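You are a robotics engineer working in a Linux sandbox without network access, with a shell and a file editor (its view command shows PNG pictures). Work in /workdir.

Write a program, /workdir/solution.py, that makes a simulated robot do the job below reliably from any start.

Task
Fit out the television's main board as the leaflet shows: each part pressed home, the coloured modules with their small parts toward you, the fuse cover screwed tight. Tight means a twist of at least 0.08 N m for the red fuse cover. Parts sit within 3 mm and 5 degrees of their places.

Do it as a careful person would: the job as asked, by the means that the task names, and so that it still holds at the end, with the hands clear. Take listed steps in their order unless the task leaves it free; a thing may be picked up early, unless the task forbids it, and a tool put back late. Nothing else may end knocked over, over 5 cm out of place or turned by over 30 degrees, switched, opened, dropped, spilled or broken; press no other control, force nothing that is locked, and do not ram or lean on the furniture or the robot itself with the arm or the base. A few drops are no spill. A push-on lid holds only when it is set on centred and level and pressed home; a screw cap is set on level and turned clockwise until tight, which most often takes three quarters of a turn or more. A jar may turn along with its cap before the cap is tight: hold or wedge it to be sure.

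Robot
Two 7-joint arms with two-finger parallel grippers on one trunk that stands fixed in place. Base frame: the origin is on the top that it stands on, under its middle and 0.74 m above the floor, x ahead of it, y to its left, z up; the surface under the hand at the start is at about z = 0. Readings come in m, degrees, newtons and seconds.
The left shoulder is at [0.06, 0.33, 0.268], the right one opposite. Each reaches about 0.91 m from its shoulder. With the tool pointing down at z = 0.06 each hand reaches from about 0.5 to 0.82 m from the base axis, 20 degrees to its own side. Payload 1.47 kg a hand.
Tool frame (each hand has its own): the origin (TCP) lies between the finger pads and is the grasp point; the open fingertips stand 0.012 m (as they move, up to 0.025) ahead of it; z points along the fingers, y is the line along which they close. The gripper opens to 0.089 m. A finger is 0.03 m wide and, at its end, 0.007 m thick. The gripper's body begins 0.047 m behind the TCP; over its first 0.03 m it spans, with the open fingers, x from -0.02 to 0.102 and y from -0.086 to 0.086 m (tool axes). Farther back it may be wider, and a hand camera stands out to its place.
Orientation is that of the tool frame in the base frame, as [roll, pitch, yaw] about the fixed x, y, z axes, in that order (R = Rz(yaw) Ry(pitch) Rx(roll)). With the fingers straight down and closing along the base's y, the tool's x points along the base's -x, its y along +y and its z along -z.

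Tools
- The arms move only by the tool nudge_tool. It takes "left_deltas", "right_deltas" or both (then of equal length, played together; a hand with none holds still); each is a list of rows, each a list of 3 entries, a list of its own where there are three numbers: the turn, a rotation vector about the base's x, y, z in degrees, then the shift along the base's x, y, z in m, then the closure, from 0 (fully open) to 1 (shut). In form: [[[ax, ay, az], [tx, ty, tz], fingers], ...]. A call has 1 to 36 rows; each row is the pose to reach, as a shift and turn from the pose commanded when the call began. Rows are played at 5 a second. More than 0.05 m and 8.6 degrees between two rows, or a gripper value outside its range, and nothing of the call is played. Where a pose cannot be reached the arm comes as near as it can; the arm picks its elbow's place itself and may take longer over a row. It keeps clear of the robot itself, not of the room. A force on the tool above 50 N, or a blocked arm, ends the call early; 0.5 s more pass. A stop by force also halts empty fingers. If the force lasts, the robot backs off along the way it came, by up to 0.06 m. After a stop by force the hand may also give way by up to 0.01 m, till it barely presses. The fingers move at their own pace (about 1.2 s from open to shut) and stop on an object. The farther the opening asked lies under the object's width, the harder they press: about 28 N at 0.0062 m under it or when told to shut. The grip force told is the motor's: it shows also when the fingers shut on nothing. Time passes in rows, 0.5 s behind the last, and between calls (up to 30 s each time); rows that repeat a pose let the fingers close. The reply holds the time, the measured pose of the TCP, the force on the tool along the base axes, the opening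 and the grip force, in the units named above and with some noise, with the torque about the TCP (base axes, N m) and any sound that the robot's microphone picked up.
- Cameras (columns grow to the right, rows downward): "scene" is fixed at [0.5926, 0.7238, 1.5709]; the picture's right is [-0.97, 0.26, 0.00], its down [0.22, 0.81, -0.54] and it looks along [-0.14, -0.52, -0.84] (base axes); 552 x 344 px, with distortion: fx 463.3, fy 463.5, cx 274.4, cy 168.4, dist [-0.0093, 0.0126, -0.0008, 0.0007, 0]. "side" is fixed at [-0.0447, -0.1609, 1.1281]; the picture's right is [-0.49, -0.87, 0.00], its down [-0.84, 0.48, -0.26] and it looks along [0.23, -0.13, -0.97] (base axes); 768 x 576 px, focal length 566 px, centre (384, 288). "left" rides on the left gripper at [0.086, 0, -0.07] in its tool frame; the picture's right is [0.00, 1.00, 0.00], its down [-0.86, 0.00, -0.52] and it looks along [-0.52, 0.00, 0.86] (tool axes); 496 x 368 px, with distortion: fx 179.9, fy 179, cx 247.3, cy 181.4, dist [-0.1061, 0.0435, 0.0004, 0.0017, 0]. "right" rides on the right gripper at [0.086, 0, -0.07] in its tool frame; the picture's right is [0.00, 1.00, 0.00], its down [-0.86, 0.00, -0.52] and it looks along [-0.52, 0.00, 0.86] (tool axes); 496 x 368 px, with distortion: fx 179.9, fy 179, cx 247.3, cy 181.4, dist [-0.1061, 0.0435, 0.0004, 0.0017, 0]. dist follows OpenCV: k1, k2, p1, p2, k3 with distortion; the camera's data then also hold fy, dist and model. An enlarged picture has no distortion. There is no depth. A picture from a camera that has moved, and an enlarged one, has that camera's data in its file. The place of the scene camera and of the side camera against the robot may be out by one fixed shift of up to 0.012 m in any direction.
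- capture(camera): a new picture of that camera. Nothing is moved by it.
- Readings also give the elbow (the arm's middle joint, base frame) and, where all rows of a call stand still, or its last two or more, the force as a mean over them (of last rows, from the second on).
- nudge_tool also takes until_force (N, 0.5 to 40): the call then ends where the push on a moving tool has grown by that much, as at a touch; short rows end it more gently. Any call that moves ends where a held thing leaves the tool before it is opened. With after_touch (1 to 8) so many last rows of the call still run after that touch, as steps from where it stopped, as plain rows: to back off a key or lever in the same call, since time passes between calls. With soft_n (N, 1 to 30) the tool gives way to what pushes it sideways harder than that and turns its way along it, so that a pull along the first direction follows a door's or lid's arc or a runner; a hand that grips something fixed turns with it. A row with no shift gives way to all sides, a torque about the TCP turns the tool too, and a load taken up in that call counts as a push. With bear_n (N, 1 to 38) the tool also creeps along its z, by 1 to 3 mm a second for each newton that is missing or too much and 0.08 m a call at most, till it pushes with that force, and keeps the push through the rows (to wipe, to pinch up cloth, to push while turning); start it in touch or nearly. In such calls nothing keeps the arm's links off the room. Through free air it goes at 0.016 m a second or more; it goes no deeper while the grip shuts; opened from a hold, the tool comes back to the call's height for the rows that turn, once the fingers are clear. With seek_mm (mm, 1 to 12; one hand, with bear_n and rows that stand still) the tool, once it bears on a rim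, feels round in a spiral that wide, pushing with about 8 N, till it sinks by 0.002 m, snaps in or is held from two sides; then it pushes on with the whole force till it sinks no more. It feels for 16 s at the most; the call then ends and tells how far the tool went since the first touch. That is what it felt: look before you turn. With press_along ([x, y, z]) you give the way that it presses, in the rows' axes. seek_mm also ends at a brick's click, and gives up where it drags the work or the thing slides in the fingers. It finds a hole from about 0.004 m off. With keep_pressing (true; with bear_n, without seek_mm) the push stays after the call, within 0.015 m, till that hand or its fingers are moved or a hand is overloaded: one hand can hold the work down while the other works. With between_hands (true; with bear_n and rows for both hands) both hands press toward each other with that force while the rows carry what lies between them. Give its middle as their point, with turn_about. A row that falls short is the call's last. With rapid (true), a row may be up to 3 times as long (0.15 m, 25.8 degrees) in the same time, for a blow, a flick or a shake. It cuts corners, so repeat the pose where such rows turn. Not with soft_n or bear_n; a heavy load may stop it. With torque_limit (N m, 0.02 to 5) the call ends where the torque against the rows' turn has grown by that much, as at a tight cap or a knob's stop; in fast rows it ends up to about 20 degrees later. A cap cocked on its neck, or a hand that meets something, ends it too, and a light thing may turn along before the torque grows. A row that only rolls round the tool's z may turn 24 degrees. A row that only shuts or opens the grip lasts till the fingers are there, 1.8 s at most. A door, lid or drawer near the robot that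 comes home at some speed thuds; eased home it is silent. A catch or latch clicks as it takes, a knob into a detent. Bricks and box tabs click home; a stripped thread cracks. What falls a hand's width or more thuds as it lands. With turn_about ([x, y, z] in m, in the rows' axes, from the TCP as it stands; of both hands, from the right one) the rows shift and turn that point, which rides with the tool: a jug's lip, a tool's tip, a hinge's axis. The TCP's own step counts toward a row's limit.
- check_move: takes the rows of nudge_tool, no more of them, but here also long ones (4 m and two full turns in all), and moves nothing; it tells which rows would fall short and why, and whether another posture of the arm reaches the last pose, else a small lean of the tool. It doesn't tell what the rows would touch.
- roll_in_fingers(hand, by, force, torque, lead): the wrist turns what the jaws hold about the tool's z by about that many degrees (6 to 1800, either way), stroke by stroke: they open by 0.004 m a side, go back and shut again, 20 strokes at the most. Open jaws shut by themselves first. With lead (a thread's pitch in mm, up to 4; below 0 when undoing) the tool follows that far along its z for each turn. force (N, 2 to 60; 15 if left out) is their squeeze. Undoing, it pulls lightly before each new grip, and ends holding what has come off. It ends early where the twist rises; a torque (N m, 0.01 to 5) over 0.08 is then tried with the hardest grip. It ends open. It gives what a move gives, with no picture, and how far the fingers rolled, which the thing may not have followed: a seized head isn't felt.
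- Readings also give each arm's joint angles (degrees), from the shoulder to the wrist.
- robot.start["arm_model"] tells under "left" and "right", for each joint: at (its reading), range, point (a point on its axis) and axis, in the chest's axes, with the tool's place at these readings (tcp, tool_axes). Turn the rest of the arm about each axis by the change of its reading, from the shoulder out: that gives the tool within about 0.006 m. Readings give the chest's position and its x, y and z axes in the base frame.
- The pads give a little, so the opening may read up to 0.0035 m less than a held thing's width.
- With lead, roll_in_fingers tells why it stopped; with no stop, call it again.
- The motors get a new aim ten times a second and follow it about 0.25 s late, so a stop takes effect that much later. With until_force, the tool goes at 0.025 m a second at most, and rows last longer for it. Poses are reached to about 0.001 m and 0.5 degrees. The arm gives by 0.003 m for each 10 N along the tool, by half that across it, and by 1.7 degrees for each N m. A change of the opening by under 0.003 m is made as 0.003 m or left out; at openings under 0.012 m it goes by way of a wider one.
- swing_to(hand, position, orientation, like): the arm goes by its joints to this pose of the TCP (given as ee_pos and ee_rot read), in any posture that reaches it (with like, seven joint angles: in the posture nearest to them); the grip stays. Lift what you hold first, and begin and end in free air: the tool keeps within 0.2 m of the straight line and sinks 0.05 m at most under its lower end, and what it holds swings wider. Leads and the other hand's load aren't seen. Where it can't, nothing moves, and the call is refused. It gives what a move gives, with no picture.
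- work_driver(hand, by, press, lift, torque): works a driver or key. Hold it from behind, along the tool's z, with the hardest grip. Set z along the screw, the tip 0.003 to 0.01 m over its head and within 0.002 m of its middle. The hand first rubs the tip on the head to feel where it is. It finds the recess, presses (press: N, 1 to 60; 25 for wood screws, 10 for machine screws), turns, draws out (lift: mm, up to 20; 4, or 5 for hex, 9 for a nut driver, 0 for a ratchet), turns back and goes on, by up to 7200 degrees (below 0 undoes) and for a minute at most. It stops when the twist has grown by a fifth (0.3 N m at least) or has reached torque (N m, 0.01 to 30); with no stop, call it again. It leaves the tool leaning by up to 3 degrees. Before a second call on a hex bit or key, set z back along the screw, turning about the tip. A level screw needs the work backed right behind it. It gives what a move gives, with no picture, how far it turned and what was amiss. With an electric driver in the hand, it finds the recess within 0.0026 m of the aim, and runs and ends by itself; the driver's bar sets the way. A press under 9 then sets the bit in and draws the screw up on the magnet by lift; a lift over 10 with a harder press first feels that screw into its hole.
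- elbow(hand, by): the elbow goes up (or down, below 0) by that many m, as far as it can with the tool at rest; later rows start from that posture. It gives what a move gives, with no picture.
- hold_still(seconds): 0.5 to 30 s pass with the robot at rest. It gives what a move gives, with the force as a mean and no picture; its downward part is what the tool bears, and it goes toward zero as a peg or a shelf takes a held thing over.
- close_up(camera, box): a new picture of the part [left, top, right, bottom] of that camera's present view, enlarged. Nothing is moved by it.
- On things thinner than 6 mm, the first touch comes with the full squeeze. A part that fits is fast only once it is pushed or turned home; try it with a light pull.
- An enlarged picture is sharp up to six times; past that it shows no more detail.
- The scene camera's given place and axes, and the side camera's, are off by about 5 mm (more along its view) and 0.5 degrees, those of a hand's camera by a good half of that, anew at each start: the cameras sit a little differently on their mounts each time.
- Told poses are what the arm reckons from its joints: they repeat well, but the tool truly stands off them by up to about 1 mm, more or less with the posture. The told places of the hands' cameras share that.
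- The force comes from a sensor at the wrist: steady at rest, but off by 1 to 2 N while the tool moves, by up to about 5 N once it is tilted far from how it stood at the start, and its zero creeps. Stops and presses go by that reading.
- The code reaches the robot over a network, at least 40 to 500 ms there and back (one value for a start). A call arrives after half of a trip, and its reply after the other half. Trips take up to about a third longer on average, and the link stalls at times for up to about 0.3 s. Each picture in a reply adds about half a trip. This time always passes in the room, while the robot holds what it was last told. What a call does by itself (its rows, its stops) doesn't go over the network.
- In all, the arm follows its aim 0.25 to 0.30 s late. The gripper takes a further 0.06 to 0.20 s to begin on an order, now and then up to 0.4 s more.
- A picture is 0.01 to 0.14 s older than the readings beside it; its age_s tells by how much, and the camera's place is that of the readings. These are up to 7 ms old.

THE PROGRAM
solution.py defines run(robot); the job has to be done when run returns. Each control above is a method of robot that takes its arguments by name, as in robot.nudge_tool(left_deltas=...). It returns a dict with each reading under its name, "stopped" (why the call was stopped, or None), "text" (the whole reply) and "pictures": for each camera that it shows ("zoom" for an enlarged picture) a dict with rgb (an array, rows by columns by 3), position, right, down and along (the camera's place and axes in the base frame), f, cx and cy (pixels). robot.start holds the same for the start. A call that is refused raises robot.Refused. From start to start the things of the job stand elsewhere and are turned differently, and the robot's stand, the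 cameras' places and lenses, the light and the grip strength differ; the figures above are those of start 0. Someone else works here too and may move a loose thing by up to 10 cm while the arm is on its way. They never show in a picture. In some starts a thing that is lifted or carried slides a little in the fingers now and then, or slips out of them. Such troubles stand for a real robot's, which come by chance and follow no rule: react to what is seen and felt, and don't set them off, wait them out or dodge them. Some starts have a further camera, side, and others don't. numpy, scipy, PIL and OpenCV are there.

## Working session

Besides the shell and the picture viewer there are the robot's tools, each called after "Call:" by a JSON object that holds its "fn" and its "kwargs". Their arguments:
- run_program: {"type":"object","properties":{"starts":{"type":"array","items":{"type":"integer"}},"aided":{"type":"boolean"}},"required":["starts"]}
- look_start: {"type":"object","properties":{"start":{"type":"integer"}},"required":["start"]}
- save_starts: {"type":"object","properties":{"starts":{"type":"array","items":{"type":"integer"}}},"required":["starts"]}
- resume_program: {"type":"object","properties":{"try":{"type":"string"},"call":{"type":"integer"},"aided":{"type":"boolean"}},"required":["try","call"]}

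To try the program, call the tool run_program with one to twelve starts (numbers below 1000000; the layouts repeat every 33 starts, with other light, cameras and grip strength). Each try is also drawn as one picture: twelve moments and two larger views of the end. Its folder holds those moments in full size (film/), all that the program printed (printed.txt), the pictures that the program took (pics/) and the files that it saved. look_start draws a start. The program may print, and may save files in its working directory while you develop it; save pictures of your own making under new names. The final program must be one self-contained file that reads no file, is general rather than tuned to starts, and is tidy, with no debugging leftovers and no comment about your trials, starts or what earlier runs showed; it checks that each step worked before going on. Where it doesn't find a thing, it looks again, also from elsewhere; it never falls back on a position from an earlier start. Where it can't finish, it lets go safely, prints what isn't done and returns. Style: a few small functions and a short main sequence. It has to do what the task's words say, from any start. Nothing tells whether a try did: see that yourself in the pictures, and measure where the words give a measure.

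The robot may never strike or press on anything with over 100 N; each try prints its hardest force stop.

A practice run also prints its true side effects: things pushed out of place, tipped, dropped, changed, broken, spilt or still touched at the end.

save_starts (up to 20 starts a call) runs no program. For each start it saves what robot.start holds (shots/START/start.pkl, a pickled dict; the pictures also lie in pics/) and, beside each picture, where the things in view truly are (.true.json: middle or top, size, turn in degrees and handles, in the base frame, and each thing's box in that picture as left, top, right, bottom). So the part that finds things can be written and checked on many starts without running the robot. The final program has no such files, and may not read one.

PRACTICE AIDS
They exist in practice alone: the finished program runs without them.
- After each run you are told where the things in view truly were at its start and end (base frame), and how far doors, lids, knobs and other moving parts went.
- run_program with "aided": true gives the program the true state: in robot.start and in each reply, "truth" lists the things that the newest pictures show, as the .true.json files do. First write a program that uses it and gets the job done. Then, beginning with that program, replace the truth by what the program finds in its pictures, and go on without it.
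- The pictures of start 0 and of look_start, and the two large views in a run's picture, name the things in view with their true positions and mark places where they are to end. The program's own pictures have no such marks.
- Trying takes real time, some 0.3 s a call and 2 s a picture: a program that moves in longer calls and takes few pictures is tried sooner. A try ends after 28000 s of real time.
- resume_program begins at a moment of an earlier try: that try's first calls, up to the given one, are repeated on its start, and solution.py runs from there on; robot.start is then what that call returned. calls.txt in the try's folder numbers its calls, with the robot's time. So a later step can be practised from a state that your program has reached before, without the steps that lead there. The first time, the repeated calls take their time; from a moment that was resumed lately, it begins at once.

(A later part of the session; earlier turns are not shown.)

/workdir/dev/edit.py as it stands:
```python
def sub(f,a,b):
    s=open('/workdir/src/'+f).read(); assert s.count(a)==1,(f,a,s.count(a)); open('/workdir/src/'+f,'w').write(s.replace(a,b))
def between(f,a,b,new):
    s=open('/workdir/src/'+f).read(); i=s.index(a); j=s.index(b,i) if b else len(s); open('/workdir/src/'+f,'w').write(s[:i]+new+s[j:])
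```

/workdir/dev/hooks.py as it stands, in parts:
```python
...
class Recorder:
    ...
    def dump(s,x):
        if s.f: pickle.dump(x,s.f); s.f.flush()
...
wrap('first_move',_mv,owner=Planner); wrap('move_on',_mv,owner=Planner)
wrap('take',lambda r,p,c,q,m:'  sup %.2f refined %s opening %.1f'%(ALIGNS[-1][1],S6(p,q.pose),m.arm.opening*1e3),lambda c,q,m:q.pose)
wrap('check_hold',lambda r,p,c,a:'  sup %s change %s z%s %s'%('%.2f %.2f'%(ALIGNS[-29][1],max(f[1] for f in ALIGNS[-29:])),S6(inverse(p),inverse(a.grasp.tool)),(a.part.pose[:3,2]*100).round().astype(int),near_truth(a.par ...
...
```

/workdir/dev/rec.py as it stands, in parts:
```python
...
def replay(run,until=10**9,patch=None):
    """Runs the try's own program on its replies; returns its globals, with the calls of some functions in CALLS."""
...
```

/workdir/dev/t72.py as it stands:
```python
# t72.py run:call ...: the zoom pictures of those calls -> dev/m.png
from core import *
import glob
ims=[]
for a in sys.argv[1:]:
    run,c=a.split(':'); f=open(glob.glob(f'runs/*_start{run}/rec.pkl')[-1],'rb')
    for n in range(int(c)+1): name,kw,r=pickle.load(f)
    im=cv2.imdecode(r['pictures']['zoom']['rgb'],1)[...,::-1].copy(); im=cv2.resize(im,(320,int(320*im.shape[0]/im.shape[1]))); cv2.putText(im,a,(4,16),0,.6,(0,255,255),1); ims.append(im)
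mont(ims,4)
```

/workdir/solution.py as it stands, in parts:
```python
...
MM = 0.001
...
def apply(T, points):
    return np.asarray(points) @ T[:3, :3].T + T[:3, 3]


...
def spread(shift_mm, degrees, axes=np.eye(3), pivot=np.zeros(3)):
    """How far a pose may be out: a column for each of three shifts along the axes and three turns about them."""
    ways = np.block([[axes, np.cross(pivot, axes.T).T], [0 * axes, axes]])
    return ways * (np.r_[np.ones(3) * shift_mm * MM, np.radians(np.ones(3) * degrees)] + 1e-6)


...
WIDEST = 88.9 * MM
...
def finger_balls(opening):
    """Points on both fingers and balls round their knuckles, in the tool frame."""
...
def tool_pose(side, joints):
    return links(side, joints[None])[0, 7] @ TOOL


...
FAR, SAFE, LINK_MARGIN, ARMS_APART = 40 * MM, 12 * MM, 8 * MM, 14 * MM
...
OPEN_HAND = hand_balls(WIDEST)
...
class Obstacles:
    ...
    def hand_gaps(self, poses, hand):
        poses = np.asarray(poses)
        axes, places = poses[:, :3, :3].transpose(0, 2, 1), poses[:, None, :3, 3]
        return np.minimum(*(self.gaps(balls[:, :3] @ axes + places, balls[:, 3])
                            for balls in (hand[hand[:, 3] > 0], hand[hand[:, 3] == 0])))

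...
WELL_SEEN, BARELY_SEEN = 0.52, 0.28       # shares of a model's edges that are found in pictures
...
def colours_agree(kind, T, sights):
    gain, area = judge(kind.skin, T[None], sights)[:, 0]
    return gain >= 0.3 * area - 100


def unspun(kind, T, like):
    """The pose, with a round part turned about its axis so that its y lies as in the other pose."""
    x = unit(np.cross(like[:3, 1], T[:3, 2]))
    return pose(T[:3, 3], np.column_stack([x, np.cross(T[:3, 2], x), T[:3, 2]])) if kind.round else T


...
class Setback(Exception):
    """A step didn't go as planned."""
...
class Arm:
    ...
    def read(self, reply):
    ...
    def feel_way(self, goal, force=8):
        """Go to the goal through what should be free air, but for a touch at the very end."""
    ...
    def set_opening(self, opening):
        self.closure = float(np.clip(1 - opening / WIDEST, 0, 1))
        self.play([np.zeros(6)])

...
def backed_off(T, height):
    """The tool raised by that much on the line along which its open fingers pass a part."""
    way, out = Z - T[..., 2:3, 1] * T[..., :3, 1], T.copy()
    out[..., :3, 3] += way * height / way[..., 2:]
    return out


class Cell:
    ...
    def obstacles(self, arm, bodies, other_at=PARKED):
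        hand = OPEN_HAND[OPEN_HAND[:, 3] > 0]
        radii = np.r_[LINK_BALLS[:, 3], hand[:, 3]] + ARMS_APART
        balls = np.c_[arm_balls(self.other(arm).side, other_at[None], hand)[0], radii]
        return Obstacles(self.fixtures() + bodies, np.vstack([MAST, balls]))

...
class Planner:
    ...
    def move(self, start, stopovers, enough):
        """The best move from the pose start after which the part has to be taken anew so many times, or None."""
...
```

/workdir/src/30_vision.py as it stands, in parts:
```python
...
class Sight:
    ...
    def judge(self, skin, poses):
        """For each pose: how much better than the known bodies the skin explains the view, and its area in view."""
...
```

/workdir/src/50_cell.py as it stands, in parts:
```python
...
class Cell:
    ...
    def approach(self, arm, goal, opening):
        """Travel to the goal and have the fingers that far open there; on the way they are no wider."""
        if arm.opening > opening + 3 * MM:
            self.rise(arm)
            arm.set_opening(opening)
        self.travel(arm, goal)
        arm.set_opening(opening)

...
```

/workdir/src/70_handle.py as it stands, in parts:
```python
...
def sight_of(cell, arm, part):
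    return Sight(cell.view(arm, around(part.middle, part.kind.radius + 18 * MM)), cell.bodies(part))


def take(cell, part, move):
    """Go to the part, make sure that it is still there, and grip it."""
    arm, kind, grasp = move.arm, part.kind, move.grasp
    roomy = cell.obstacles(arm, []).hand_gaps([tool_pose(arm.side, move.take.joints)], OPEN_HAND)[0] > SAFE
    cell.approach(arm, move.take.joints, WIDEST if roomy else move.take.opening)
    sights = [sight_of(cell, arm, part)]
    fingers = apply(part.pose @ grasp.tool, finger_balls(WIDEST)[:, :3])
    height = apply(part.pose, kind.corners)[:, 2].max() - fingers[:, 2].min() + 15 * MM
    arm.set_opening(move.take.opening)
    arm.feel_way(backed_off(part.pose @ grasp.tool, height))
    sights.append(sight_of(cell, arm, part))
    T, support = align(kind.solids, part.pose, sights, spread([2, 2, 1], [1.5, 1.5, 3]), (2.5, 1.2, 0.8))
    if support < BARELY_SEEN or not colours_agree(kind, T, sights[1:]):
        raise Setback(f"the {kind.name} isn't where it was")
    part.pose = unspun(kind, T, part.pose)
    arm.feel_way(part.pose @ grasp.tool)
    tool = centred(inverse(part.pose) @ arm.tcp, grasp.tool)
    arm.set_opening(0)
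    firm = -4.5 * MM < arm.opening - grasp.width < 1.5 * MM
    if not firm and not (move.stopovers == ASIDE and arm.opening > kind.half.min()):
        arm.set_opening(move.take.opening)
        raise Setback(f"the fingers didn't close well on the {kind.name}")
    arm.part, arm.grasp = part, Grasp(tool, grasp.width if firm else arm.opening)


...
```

```bash
cd /workdir; export OMP_NUM_THREADS=1; sed -n '/^15[4-9][0-9]/p;/^16[0-9][0-9]/p;/^17[0-4][0-9]/p' runs/032_start469/log.txt | cut -c1-200; python3 dev/t64.py 032_start469 1570-1587;  grep -n close_up runs/032_start469/calls.txt | awk -F: '$1>1135 && $1<1150 || $1>1245 && $1<1256|| $1>1560 && $1<1600' | cut -c1-50 | tr '\n' ';'
```

```text
1547  2551 inspect fuse cove [ 578 -540   15] ->  [ 577.9 -539.6   15.3] z[ -1   1 100] y[ -4 100  -1]  (fus:0.65)
1547  2551 first_move right stopovers 0 cost 1.4 lean 1/0 w 23.3 open 37/37 tool [ 0.  -0.  28.5] to [ 294.  -186.3   41.4]
1555  2570 take   sup 0.71 refined [-0.6  0.3  0.   0.8 -0.   0. ] opening 23.3
1568  2589 check_hold   sup 0.55 0.70 change [-1.4  0.4  0.8 -0.   0.6  0. ] z[ -1   0 100] 
1570  2592 line_up   sup 0.56 socket [-0.2  0.2  0.6]
1573  2598 touch_down   by [ -0.2   0.  -19.2] force [-0.2 -0.6 -0.1] over floor 8.8
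1575  2600 press   nosnap 5.8:5 5.8:-0 xy [0.4 0.1] left [ 0.  -0.6 -0.1]
1578  2604 insert RESULT fuse cover False
1587  2617 inspect(2s) fuse cove [ 294 -186   55] -> NOTHING  (fus:0.19 fus*:0.25)
1587  2617 SETBACK the fuse cover isn't where it was
1598  2631 inspect(2s) fuse cove [ 319 -239   41] ->  [ 319.5 -239.9   40.6] z[-38  92   0] y[92 38  0]  (fus:0.51 fus*:0.51)
1598  2631 survey(2s) missing [] power  [ 514 -311   20]; fuse c [ 320 -240   41]
1607  2644 inspect fuse cove [ 320 -240   41] ->  [ 319.4 -239.8   40.3] z[-39  92   0] y[92 39  0]  (fus:0.55)
1607  2644 first_move(2s) right stopovers 2 cost 2.5 lean 0/0 w 27.5 open 42/42 tool [27.5 -6.  13.8] to [162.3 -13.3  11.6]
1616  2667 take   sup 0.67 refined [-0.6 -0.6 -1.3 -0.  -0.   0.2] opening 26.6
1628  2686 check_hold   sup 0.59 0.61 change [-0.1  0.3  0.   0.1  0.  -0.2] z[50 87  1] 
1632  2696 touch_down   by [ 0.6  0.7 -5.5] force [-0.4 -0.1  0.2] over floor 6.2
1645  2715 inspect(2s) fuse cove [170  -2  11] ->  [171.4  -1.9  12.9] z[49 87  1] y[ 87 -49   0]  (fus:0.45 fus*:0.54)
1645  2715 first_move right stopovers 1 cost 2.5 lean 29/60 w 23.3 open 37/37 tool [19.1  0.  31.7] to [169.   78.6   0. ]
1655  2740 take   sup 0.66 refined [-0.4  0.  -0.5  0.6 -0.3 -0.7] opening 23.3
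1661  2751 check_hold   sup 0.56 0.80 change [ 0.1 -0.2  5.8 -0.   6.6 -0. ] z[12 -1 99] 
1665  2761 touch_down   by [ 0.   0.  -6.7] force [0.  0.1 0.4] over floor 5.2
1679  2781 inspect fuse cove [169  78  12] ->  [173.1  78.   14.9] z[  1   2 100] y[  1 100  -2]  (fus:0.59)
1679  2781 first_move right stopovers 0 cost 2.4 lean 1/0 w 23.3 open 37/37 tool [ 0.  -0.  28.5] to [ 294.  -186.3   41.4]
1692  2812 take   sup 0.78 refined [ 0.   0.   0.8 -0.1 -2.1  0. ] opening 23.3
1698  2820    REFUSED swing_to it found no way there; nothing moved
1698  2820 SETBACK swing_to was refused: it found no way there; nothing moved
1711  2835 check_hold   sup 0.68 0.74 change [-1.3  0.4  0.9  0.2 -0.4 -0. ] z[  0   1 100] 
1713  2838 line_up   sup 0.61 socket [ 0.2 -0.6  0. ]
1716  2844 touch_down   by [ -0.6   0.3 -18.3] force [ 0.5 -0.2 -0.1] over floor 9.6
1719  2848 press   nosnap 4.8:0 3.9:3 3.9:0 xy [0.8 0.1] left [ 0.1 -0.2  0.4]
1722  2852 insert(2s) RESULT fuse cover False
1731  2865 inspect fuse cove [ 294 -186   55] ->  [ 293.9 -186.1   59.1] z[  0   0 100] y[  0 100   0]  (fus:0.60)
1731  2865 first_move right stopovers 0 cost 1.1 lean 0/0 w 23.3 open 37/37 tool [-0.  -0.  28.5] to [ 294.  -186.3   41.4]
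1739  2882 take   sup 0.63 refined [-0.   0.3  0.3  0.3 -0.2  0. ] opening 22.9
1740  2943    text  | head pan, tilt: [-5.2, 59.7] | fingers rolled: 980.0 | strokes: 6
1741  2966    . roll_in_fingers the twist at the wrist rose to the torque asked for []
1741  2966    text  | head pan, tilt: [-5.2, 59.7] | fingers rolled: 82.0 | strokes: 3 | stopped: the twist at the wrist rose to the torque asked for
1744  2969 looks_seated   True sup 0.68 misfit [1.  1.2 0.3] 
1744  2969 tighten(6s) RESULT fuse cover True
1744  2969 ==== STEP 17 power transformer
1570 nudge r [ 296 -185   96] q [ 12 -27  22 165  15  42  20] F [-1  0  0] o 23.3 {}  
1571 nudge r [ 297 -185   96] q [ 12 -26  22 164  14  42  20] F [-1  1  1] o 23.3 {}  
1572 nudge r [ 297 -185   77] q [ 12 -22  23 165  14  37  21] F [-1  0  1] o 23.3 {} by [  0.   0. -28.] ight hand): the force on the tool change
1573 nudge r [ 296 -185   77] q [ 12 -22  23 166  14  37  21] F [-1  0  1] o 23.3 {}  
1574 nudge r [ 297 -185   77] q [ 11 -22  23 165  14  37  21] F [-2  0  6] o 23.3 {}  
1575 nudge r [ 297 -185   77] q [ 11 -22  23 165  14  37  21] F [-1  0  1] o 23.3 {}  
1576 nudge r [ 297 -185   77] q [ 11 -22  23 165  14  37  21] F [-1  0  1] o 23.3 {}  
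1577 nudge r [ 297 -185   77] q [ 11 -22  23 165  14  37  21] F [-1  0  0] o 37.4 {}  
1578 nudge r [ 297 -185  134] q [ 12 -33  20 161  14  51  20] F [-1  1  0] o 37.4 {}  
1579 swing r [ 280 -175  158] q [ 19 -32  20 156   5  61 -13] F [0 1 1] o 37.4 {}  
1580 swing r [ 270 -175  189] q [ 23 -31  22 150  -3  72 -48] F [0 0 0] o 37.4 {}  
1581 nudge r [ 270 -175  189] q [ 23 -31  22 150  -3  72 -48] F [0 0 0] o 88.8 {}  
1583 swing r [ 281 -183  183] q [ 18 -37  17 155   7  65   8] F [-1  1  1] o 88.8 {}  
1584 swing r [ 300 -194  183] q [ 12 -43  14 160  17  59  64] F [-1  0  1] o 88.8 {}  
1585 swing r [ 322 -212  189] q [  6 -49  11 166  27  53 119] F [-1  1  0] o 88.8 {}  
1586 nudge r [ 322 -212  189] q [  6 -49  11 166  27  53 119] F [-1  0  0] o 88.8 {}  
1139:1139 1886.1 s close_up;1144:1144 1895.3 s close_up;1147:1147 1901.7 s close_up;1249:1249 2074.2 s close_up;1252:1252 2080.5 s close_up;1566:1566 2586.9 s close_up;1568:1568 2589.6 s close_up;1569:1569 2590.4 s close_up;1582:1582 2609.5 s close_up;1587:1587 2617.0 s close_up;1590:1590 2621.7 s close_up;1593:1593 2624.5 s close_up;1598:1598 2631.4 s close_up;
```

```bash
cd /workdir; export OMP_NUM_THREADS=1; python3 dev/t72.py 469:1144 469:1147 469:1249 469:1252 469:1568 469:1569 469:1582 469:1587 469:1590 469:1593 469:1598 469:1712
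```

```text
(no output)
```

View /workdir/dev/m.png

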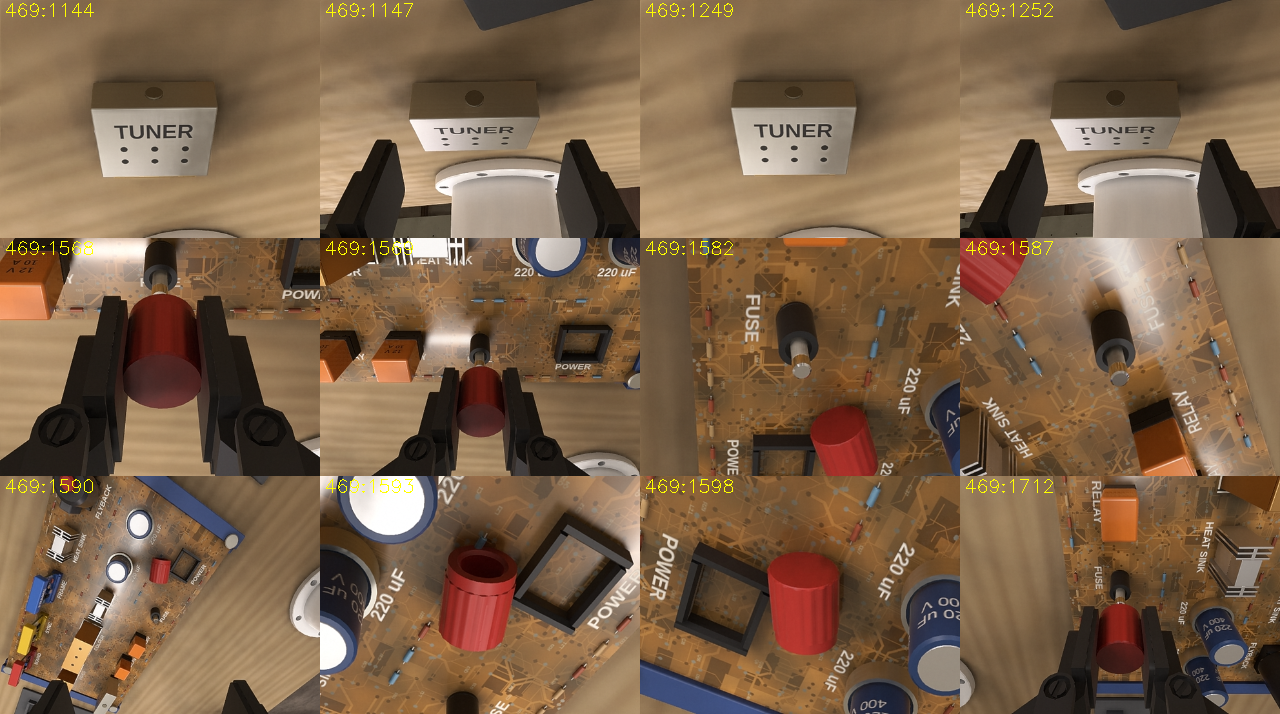

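```bash
cd /workdir/dev; export OMP_NUM_THREADS=1 OPENBLAS_NUM_THREADS=1; cat > t73.py <<'E'
# t73.py run until: replays and pickles the arguments of take's checks that failed
import sys,pickle
from rec import *
run,until=sys.argv[1],int(sys.argv[2]); KEEP=[]
def patch(G):
    ca=G['colours_agree']; al=G['align']; last={}
    def align(solids,T,sights,*a,**k):
        r=al(solids,T,sights,*a,**k)
        if sys._getframe(1).f_code.co_name=='take':
            f=sys._getframe(1).f_locals; kind=f['kind']
            g=[s.judge(kind.skin,r[0][None])[:,0] for s in sights]
            print(G['NOW'][0],kind.name,'sup %.2f'%r[1],'gain/area',[(int(a),int(b)) for a,b in g],'step',G['S6'](T,r[0]),flush=True)
            KEEP.append((G['NOW'][0],kind.name,T,r,sights))
        return r
    G['align']=align
G=replay(run,until,patch)
pickle.dump([k for k in KEEP if k[1]==sys.argv[3]],open('/tmp/keep.pkl','wb'))
E
timeout 570 python3 t73.py 032_start469 1256 tuner; grep -h -A3 "isn't where it was" ../runs/02[789]*/log.txt ../runs/03[12]*/log.txt | grep -A1 FORGET | grep -v '^--' | cut -c1-110 | sed 's/  */ /g'
```

```text
303 blue module sup 0.49 gain/area [(4486, 1356), (5110, 1671)] step [-0.4 -0.8  0.7 -0.3 -0.   0.1]
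357 yellow module sup 0.66 gain/area [(2539, 677), (2488, 669)] step [-0.9 -0.2  2.3  0.   0.   0.3]
405 red module sup 0.56 gain/area [(2474, 682), (2320, 670)] step [-0.7  0.4  1.3 -0.   0.4  0. ]
452 flyback transformer sup 0.70 gain/area [(8757, 2556), (7326, 2211)] step [ 0.4 -0.3  0.5 -0.  -0.2  0.1]
488 flyback transformer sup 0.75 gain/area [(5434, 1598), (5603, 1746)] step [ 0.2  0.1 -0.1  0.2 -0.1  0.4]
542 heat sink sup 0.66 gain/area [(3168, 932), (1452, 527)] step [-1.3 -0.7 -0.3  0.8 -1.  -0.2]
582 heat sink sup 0.67 gain/area [(936, 317), (795, 261)] step [ 0.3 -0.7  0.5 -0.1 -0.6 -1.2]
635 heat sink sup 0.78 gain/area [(2822, 1065), (687, 766)] step [-0.3  0.6  1.1  0.6  0.   0.5]
665 heat sink sup 0.53 gain/area [(2824, 933), (1507, 517)] step [-0.1 -0.2  0.6 -0.4  1.3  0.6]
699 heat sink sup 0.74 gain/area [(838, 335), (666, 301)] step [ 0.  -0.   0.2  0.9 -0.6  0.3]
806 white module sup 0.67 gain/area [(2388, 666), (1868, 664)] step [ 0.1 -0.  -0.   0.2  0.  -0.2]
854 green module sup 0.64 gain/area [(2574, 668), (2423, 677)] step [ 1.1 -1.3 -0.3  0.6 -0.1 -0.3]
899 shield can sup 0.79 gain/area [(8100, 2092), (8632, 2256)] step [-1.   0.9  0.8  0.2 -0.2  0.6]
937 shield can sup 0.70 gain/area [(7788, 2073), (8490, 2210)] step [ 0.3 -0.9 -1.5 -0.3 -0.1 -0.2]
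983 capacitor sup 0.67 gain/area [(3479, 984), (1753, 671)] step [ 0.7 -0.1  1.1 -0.8  0.7  0. ]
1017 capacitor sup 0.74 gain/area [(1997, 1013), (1876, 1215)] step [ 0.   0.   0.5 -0.   1.4  0.5]
1067 capacitor sup 0.57 gain/area [(4053, 1146), (3441, 1133)] step [-0.3  0.   1.5 -0.4  0.7  0.3]
1097 capacitor sup 0.74 gain/area [(1894, 1196), (2177, 1411)] step [ 0.1  0.1  1.1 -1.3 -0.7 -0.5]
1147 tuner sup 0.22 gain/area [(4801, 1969), (2473, 1026)] step [ 1.6  2.7  1.3  1.8 -1.1 -1. ]
1184 tuner sup 0.27 gain/area [(5016, 2063), (2630, 1154)] step [ 0.8  2.4  3.2  2.6  2.4 -0.4]
1218 tuner sup 0.20 gain/area [(4841, 1981), (2305, 1057)] step [ 1.5  2.4  1.6  1.9 -0.4 -0.7]
1252 tuner sup 0.37 gain/area [(5979, 1977), (2391, 1049)] step [0.  2.3 2.4 0.2 0.8 0. ]
 438 676 FORGET flyback transformer [ 525. -389. 16.] carry
 455 700 inspect flyback t [ 512 -307 24] -> [ 513.4 -300.5 16.8] z[-99 -16 1] y[ 13 -87 -48] (fly:0
1297 2164 FORGET capacitor [ 490. -360. 22.] carry
1313 2188 inspect capacitor [ 447 -306 20] -> [ 446.2 -304.8 22. ] z[ 0 1 100] y[ 2 100 -1] (cap:0
 395 746 FORGET flyback transformer [ 608. -418. 16.] carry
 409 772 inspect flyback t [ 612 -479 14] -> [ 610.6 -480.6 16.6] z[93 37 1] y[-35 88 34] (fly:0.70
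 516 1031 FORGET heat sink [ 463. -440. 10.] carry
 540 1075 inspect(4s) heat sink [ 434 -357 9] -> [ 436.3 -360.9 10.1] z[-93 -38 0] y[-38 93 0] (h
 522 844 FORGET heat sink [ 481. -380. 9.] carry
 544 877 inspect(4s) heat sink [ 478 -433 6] -> [ 478.4 -435.9 9.3] z[44 90 0] y[ 90 -44 1] (hea:
 554 864 FORGET heat sink [ 187. -220. 17.] carry
 580 905 inspect(8s) heat sink [ 184 -160 15] -> [ 182.8 -160.4 17.9] z[ 1 0 100] y[ 7 100 0] (h
 428 682 FORGET flyback transformer [ 456. -323. 17.] carry
 441 699 inspect(2s) flyback t [ 453 -381 22] -> [ 450.6 -385.6 17.2] z[100 9 1] y[ 9 -92 -39] (f
 974 1698 FORGET capacitor [ 168. -580. 22.] carry
 988 1720 inspect capacitor [ 221 -603 20] -> [ 220. -604.4 21.8] z[ 0 1 100] y[ 1 100 -1] (cap:0
 475 718 FORGET flyback transformer [ 590. -381. 31.] carry
 488 736 inspect(4s) flyback t [ 632 -461 14] -> [ 633. -459.6 16.8] z[-13 99 0] y[ 87 12 -48] (f
1575 2384 FORGET fuse cover [ 473. -421. 12.] carry
1591 2406 inspect fuse cove [ 473 -421 11] -> [ 472.9 -420.6 12.7] z[-86 51 0] y[51 86 0] (fus:0.54
1653 2961 FORGET power transformer [ 470. -420. 19.] carry
1669 2986 inspect(2s) power tra [ 461 -471 16] -> [ 460.5 -469.9 17.5] z[100 -1 -1] y[ 1 100 0] (p
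 624 1025 FORGET flyback transformer [ 169. -124. 16.] carry
 640 1050 inspect(2s) flyback t [176 -34 14] -> [176.5 -33.7 16. ] z[58 81 1] y[ 75 -53 -39] (fly:0.61)
 407 671 FORGET flyback transformer [ 597. -682. 15.] carry
 421 691 inspect(3s) flyback t [ 650 -682 14] -> [ 648.5 -681.5 16.2] z[-80 60 0] y[-60 -80 -1] (f
 778 1414 FORGET heat sink [ 130. -177. 17.] carry
 802 1456 inspect heat sink [ 162 -123 15] -> [ 161.2 -122.4 16.2] z[-92 40 1] y[ 1 0 100] (hea:0
1147 1902 FORGET tuner [205. 296. 8.] carry
1166 1932 inspect(2s) tuner [204 298 7] -> [204.9 297. 7.8] z[ 93 -36 1] y[36 93 0] (tun:0.59)
1184 1964 FORGET tuner [205. 297. 8.] carry
1200 1990 inspect(2s) tuner [203 298 8] -> [204.8 296.4 7.9] z[ 93 -36 0] y[-36 -93 1] (tun:0.55)
1218 2024 FORGET tuner [205. 297. 8.] carry
1233 2047 inspect(2s) tuner [206 297 8] -> [205. 296.8 7.5] z[ 93 -36 0] y[-36 -93 1] (tun:0.55)
```

```bash
cd /workdir/dev; export OMP_NUM_THREADS=1 OPENBLAS_NUM_THREADS=1; cat > t74.py <<'E'
# t74.py run: replays; compares take's check with a wider one
import sys,pickle
from rec import *
run=sys.argv[1]; N=[0]
def patch(G):
    al=G['align']
    def align(solids,T,sights,*a,**k):
        r=al(solids,T,sights,*a,**k)
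        if sys._getframe(1).f_code.co_name=='take':
            kind=sys._getframe(1).f_locals['kind']; N[0]+=1
            w=al(solids,T,sights,G['spread'](3,[1.5,1.5,3]),(5,2.5,1.2,0.8)); 
            d=np.linalg.norm(G['apply'](w[0],kind.middle)-G['apply'](r[0],kind.middle))
            if d>0.8e-3 or r[1]<0.5: print(run[-3:],G['NOW'][0],kind.name,'sup %.2f %.2f'%(r[1],w[1]),G['S6'](T,G['unspun'](kind,r[0],T)),G['S6'](T,G['unspun'](kind,w[0],T)),flush=True)
        return r
    G['align']=align
G=replay(run,10**9,patch); print(run,N,G.get('STOPPED'))
E
(for r in 469 463 465; do python3 t74.py 032_start$r; done > /tmp/a.txt 2>&1 & for r in 468 466 467; do python3 t74.py 032_start$r; done > /tmp/b.txt 2>&1; wait); cat /tmp/a.txt /tmp/b.txt
```

```text
Still running in the background as job /tmp/bash_jobs.1000/269d9b15c784 (pid 15054).
```

```bash
cat /tmp/a.txt /tmp/b.txt | sed 's/  */ /g'
```

```text
469 303 blue module sup 0.49 0.50 [-0.4 -0.8 0.7 -0.3 -0. 0.1] [-0.4 -0.9 0.8 -0.3 -0. 0.1]
469 1147 tuner sup 0.22 0.64 [ 1.6 2.7 1.3 1.8 -1.1 -1. ] [-0.2 2.6 3.3 0.8 -0.5 0.1]
469 1184 tuner sup 0.27 0.66 [ 0.8 2.4 3.2 2.6 2.4 -0.4] [-0.2 2.4 3.4 0.9 -0.2 0.1]
469 1218 tuner sup 0.20 0.62 [ 1.5 2.4 1.6 1.9 -0.4 -0.7] [ 0.2 2.2 3.8 0.6 -0.4 0.3]
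469 1252 tuner sup 0.37 0.65 [0. 2.3 2.4 0.2 0.8 0. ] [ 0.1 2.3 3.3 0.5 -0.5 0. ]
469 1614 fuse cover sup 0.67 0.72 [-0.6 -0.6 -1.3 -0. -0. 0.2] [-1.2 -0.9 -2. 0. 0. 0.3]
032_start469 [36] None
032_start463 [33] None
465 407 flyback transformer sup 0.34 0.34 [ 0.8 -0.2 -0.6 -0.5 -0. 0.3] [ 0.9 -0.3 -1. -0.3 -0.2 0.3]
032_start465 [36] None
468 778 heat sink sup 0.33 0.31 [ 1. -0.9 -0.3 -1.5 0.5 0.6] [ 0.6 -0.7 0.4 -1.5 0.5 0.6]
468 1307 capacitor sup 0.66 0.75 [-0.2 -0.5 0.7 -0.3 0.1 0.1] [-0.2 -0.7 1.9 0.4 -0.2 0.1]
468 1509 tuner sup 0.50 0.50 [-0. -0.1 0. 0.3 0. 0.1] [-0.2 0.1 -0.1 0.4 0.1 -0.4]
032_start468 [37] None
032_start466 [35] None
032_start467 [38] None
```

```bash
cd /workdir/dev; cat > /tmp/e.py <<'E'
from edit import *
between('70_handle.py','def take(','    arm.feel_way(part.pose @ grasp.tool)\n    tool =','''def verify(part, sights):
    """Correct the part's pose by the sights on the way down to it; the last one has to show it still there."""
    kind = part.kind
    near, far = (align(kind.solids, part.pose, sights, spread(shift, [1.5, 1.5, 3]), reaches)
                 for shift, reaches in (([2, 2, 1], (2.5, 1.2, 0.8)), (3, (5, 2.5, 1.2, 0.8))))
    T, support = far if far[1] > near[1] + 0.1 else near
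    if support < BARELY_SEEN or not colours_agree(kind, T, sights[-1:]):
        raise Setback(f"the {kind.name} isn't where it was")
    part.pose = unspun(kind, T, part.pose)


def take(cell, part, move):
    """Go to the part, make sure that it is still there, and grip it."""
    arm, kind, grasp = move.arm, part.kind, move.grasp
    roomy = cell.obstacles(arm, []).hand_gaps([tool_pose(arm.side, move.take.joints)], OPEN_HAND)[0] > SAFE
    cell.approach(arm, move.take.joints, WIDEST if roomy else move.take.opening)
    from_above = sight_of(cell, arm, part)
    fingers = apply(part.pose @ grasp.tool, finger_balls(WIDEST)[:, :3])
    height = apply(part.pose, kind.corners)[:, 2].max() - fingers[:, 2].min() + 15 * MM
    arm.set_opening(move.take.opening)
    arm.feel_way(backed_off(part.pose @ grasp.tool, height))
    verify(part, [from_above, sight_of(cell, arm, part)])
''')
E
PYTHONPATH=. python3 /tmp/e.py; cd ..; sed -n 1,48p src/70_handle.py; sed -i "s/'  sup %.2f refined %s opening %.1f'%(ALIGNS\[-1\]\[1\],/'  sup %.2f %.2f refined %s opening %.1f'%(ALIGNS[-2][1],ALIGNS[-1][1],/" dev/hooks.py; python3 dev/build.py dev/hooks.py; awk 'length>120{print FILENAME":"FNR": "length}' src/*.py; python3 -c "import ast;ast.parse(open('solution.py').read())"; sed -n '/^ 9[01][0-9]/p' runs/032_start465/log.txt | cut -c1-200; grep -h -B3 'heat sink False' runs/032*/log.txt | cut -c1-220
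```

```text
# ---------------------------------------------------------------- carrying a part

GIVE = 0.3 * MM         # how far the arm gives for each newton
SLIDES = lattice((0, 4, -4), (0, 5, -5), (0, 7, -7))[1:]        # mm along the tool's x and z, degrees about its y


def sight_of(cell, arm, part):
    return Sight(cell.view(arm, around(part.middle, part.kind.radius + 18 * MM)), cell.bodies(part))


def verify(part, sights):
    """Correct the part's pose by the sights on the way down to it; the last one has to show it still there."""
    kind = part.kind
    near, far = (align(kind.solids, part.pose, sights, spread(shift, [1.5, 1.5, 3]), reaches)
                 for shift, reaches in (([2, 2, 1], (2.5, 1.2, 0.8)), (3, (5, 2.5, 1.2, 0.8))))
    T, support = far if far[1] > near[1] + 0.1 else near
    if support < BARELY_SEEN or not colours_agree(kind, T, sights[-1:]):
        raise Setback(f"the {kind.name} isn't where it was")
    part.pose = unspun(kind, T, part.pose)


def take(cell, part, move):
    """Go to the part, make sure that it is still there, and grip it."""
    arm, kind, grasp = move.arm, part.kind, move.grasp
    roomy = cell.obstacles(arm, []).hand_gaps([tool_pose(arm.side, move.take.joints)], OPEN_HAND)[0] > SAFE
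    cell.approach(arm, move.take.joints, WIDEST if roomy else move.take.opening)
    from_above = sight_of(cell, arm, part)
    fingers = apply(part.pose @ grasp.tool, finger_balls(WIDEST)[:, :3])
    height = apply(part.pose, kind.corners)[:, 2].max() - fingers[:, 2].min() + 15 * MM
    arm.set_opening(move.take.opening)
    arm.feel_way(backed_off(part.pose @ grasp.tool, height))
    verify(part, [from_above, sight_of(cell, arm, part)])
    arm.feel_way(part.pose @ grasp.tool)
    tool = centred(inverse(part.pose) @ arm.tcp, grasp.tool)
    arm.set_opening(0)
    firm = -4.5 * MM < arm.opening - grasp.width < 1.5 * MM
    if not firm and not (move.stopovers == ASIDE and arm.opening > kind.half.min()):
        arm.set_opening(move.take.opening)
        raise Setback(f"the fingers didn't close well on the {kind.name}")
    arm.part, arm.grasp = part, Grasp(tool, grasp.width if firm else arm.opening)


def centred(tool, planned):
    """The grasp once the fingers have squared the part up between them."""
    step = step_between(planned, tool)
    closing = planned[:3, 1]
    return displaced(planned, np.r_[step[:3] - closing * (step[:3] @ closing), closing * (step[3:] @ closing)])

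 914  1522    . nudge_tool stopped in row 3 (left hand): the force on the tool passed its limit at 50  []
 914  1522 press   SNAP 8.2:3 7.2:5 6.7:7 6.4:9 6.0:11 5.9:15 5.9:17 5.8:19 5.8:21 5.7:23 5.6:26 4.5:27 4.5:30 4.4:33 0.8:1 xy [-0.8  1.6] left [ 0.3 -1.7  0.6]
 918  1526 looks_seated   True sup 0.66 misfit [0.7 0.1 1.6] 
 918  1526 insert(2s) RESULT green module True
 918  1526 ==== STEP 8 shield can
 730  1316 touch_down   by [  0.4  -0.1 -16.2] force [-0.4 -0.3 -0.1] over floor 10.9
 747  1341 press   nosnap 7.8:4 7.6:7 7.5:8 7.5:12 7.1:14 6.6:16 6.4:18 1.4:11 1.3:16 1.1:20 0.7:23 0.6:25 0.5:26 0.1:28 -1.5:29 -5.6:24 -5.3:0 xy [-0.4  0.6] left [ 2.1 -1.8  0.4]
 751  1346 looks_seated   True sup 0.80 misfit [0.8 1.5 1.7] 
 751  1346 insert(4s) RESULT heat sink False
--
 783  1318 touch_down   by [  0.5   0.1 -11. ] force [0.1 0.2 0.1] over floor 15.7
 793  1332 press   nosnap 10.5:0 8.2:0 7.1:0 4.5:1 2.5:1 0.9:1 -0.9:1 -3.0:1 -3.2:7 -3.0:1 xy [-0.5  0.3] left [-0.3  0.5  1.1]
 797  1336 looks_seated   True sup 0.78 misfit [0.9 1.5 1.4] 
 797  1336 insert(4s) RESULT heat sink False
--
 937  1708 touch_down   by [  0.4   0.3 -12.7] force [ 0.   0.4 -0.1] over floor 13.9
 953  1731 press   nosnap 10.5:1 9.4:5 9.1:10 9.0:14 9.0:18 8.9:19 0.9:5 0.6:9 0.5:15 0.4:20 0.3:23 -0.0:27 -0.1:28 -2.6:27 -4.7:27 -4.4:1 xy [-1.2  0. ] left [1.7 1.8 0.7]
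 957  1736 looks_seated   True sup 0.76 misfit [0.4 0.8 1.7] 
 957  1736 insert(4s) RESULT heat sink False
--
 745  1204 touch_down   by [ 0.1  0.5 -8.8] force [-0.1 -0.1  0. ] over floor 19.0
 762  1227 press   nosnap 13.7:-0 12.6:0 10.1:-1 8.1:-0 6.0:0 4.5:0 2.4:-0 1.3:2 1.1:8 1.0:12 1.0:16 0.9:20 0.8:22 0.4:26 -1.0:27 -3.1:26 -2.8:1 xy [-0.1 -0.3] left [-0.2 -0.4  0.9]
 766  1231 looks_seated   True sup 0.76 misfit [0.8 1.7 1.2] 
 766  1231 insert(4s) RESULT heat sink False
```

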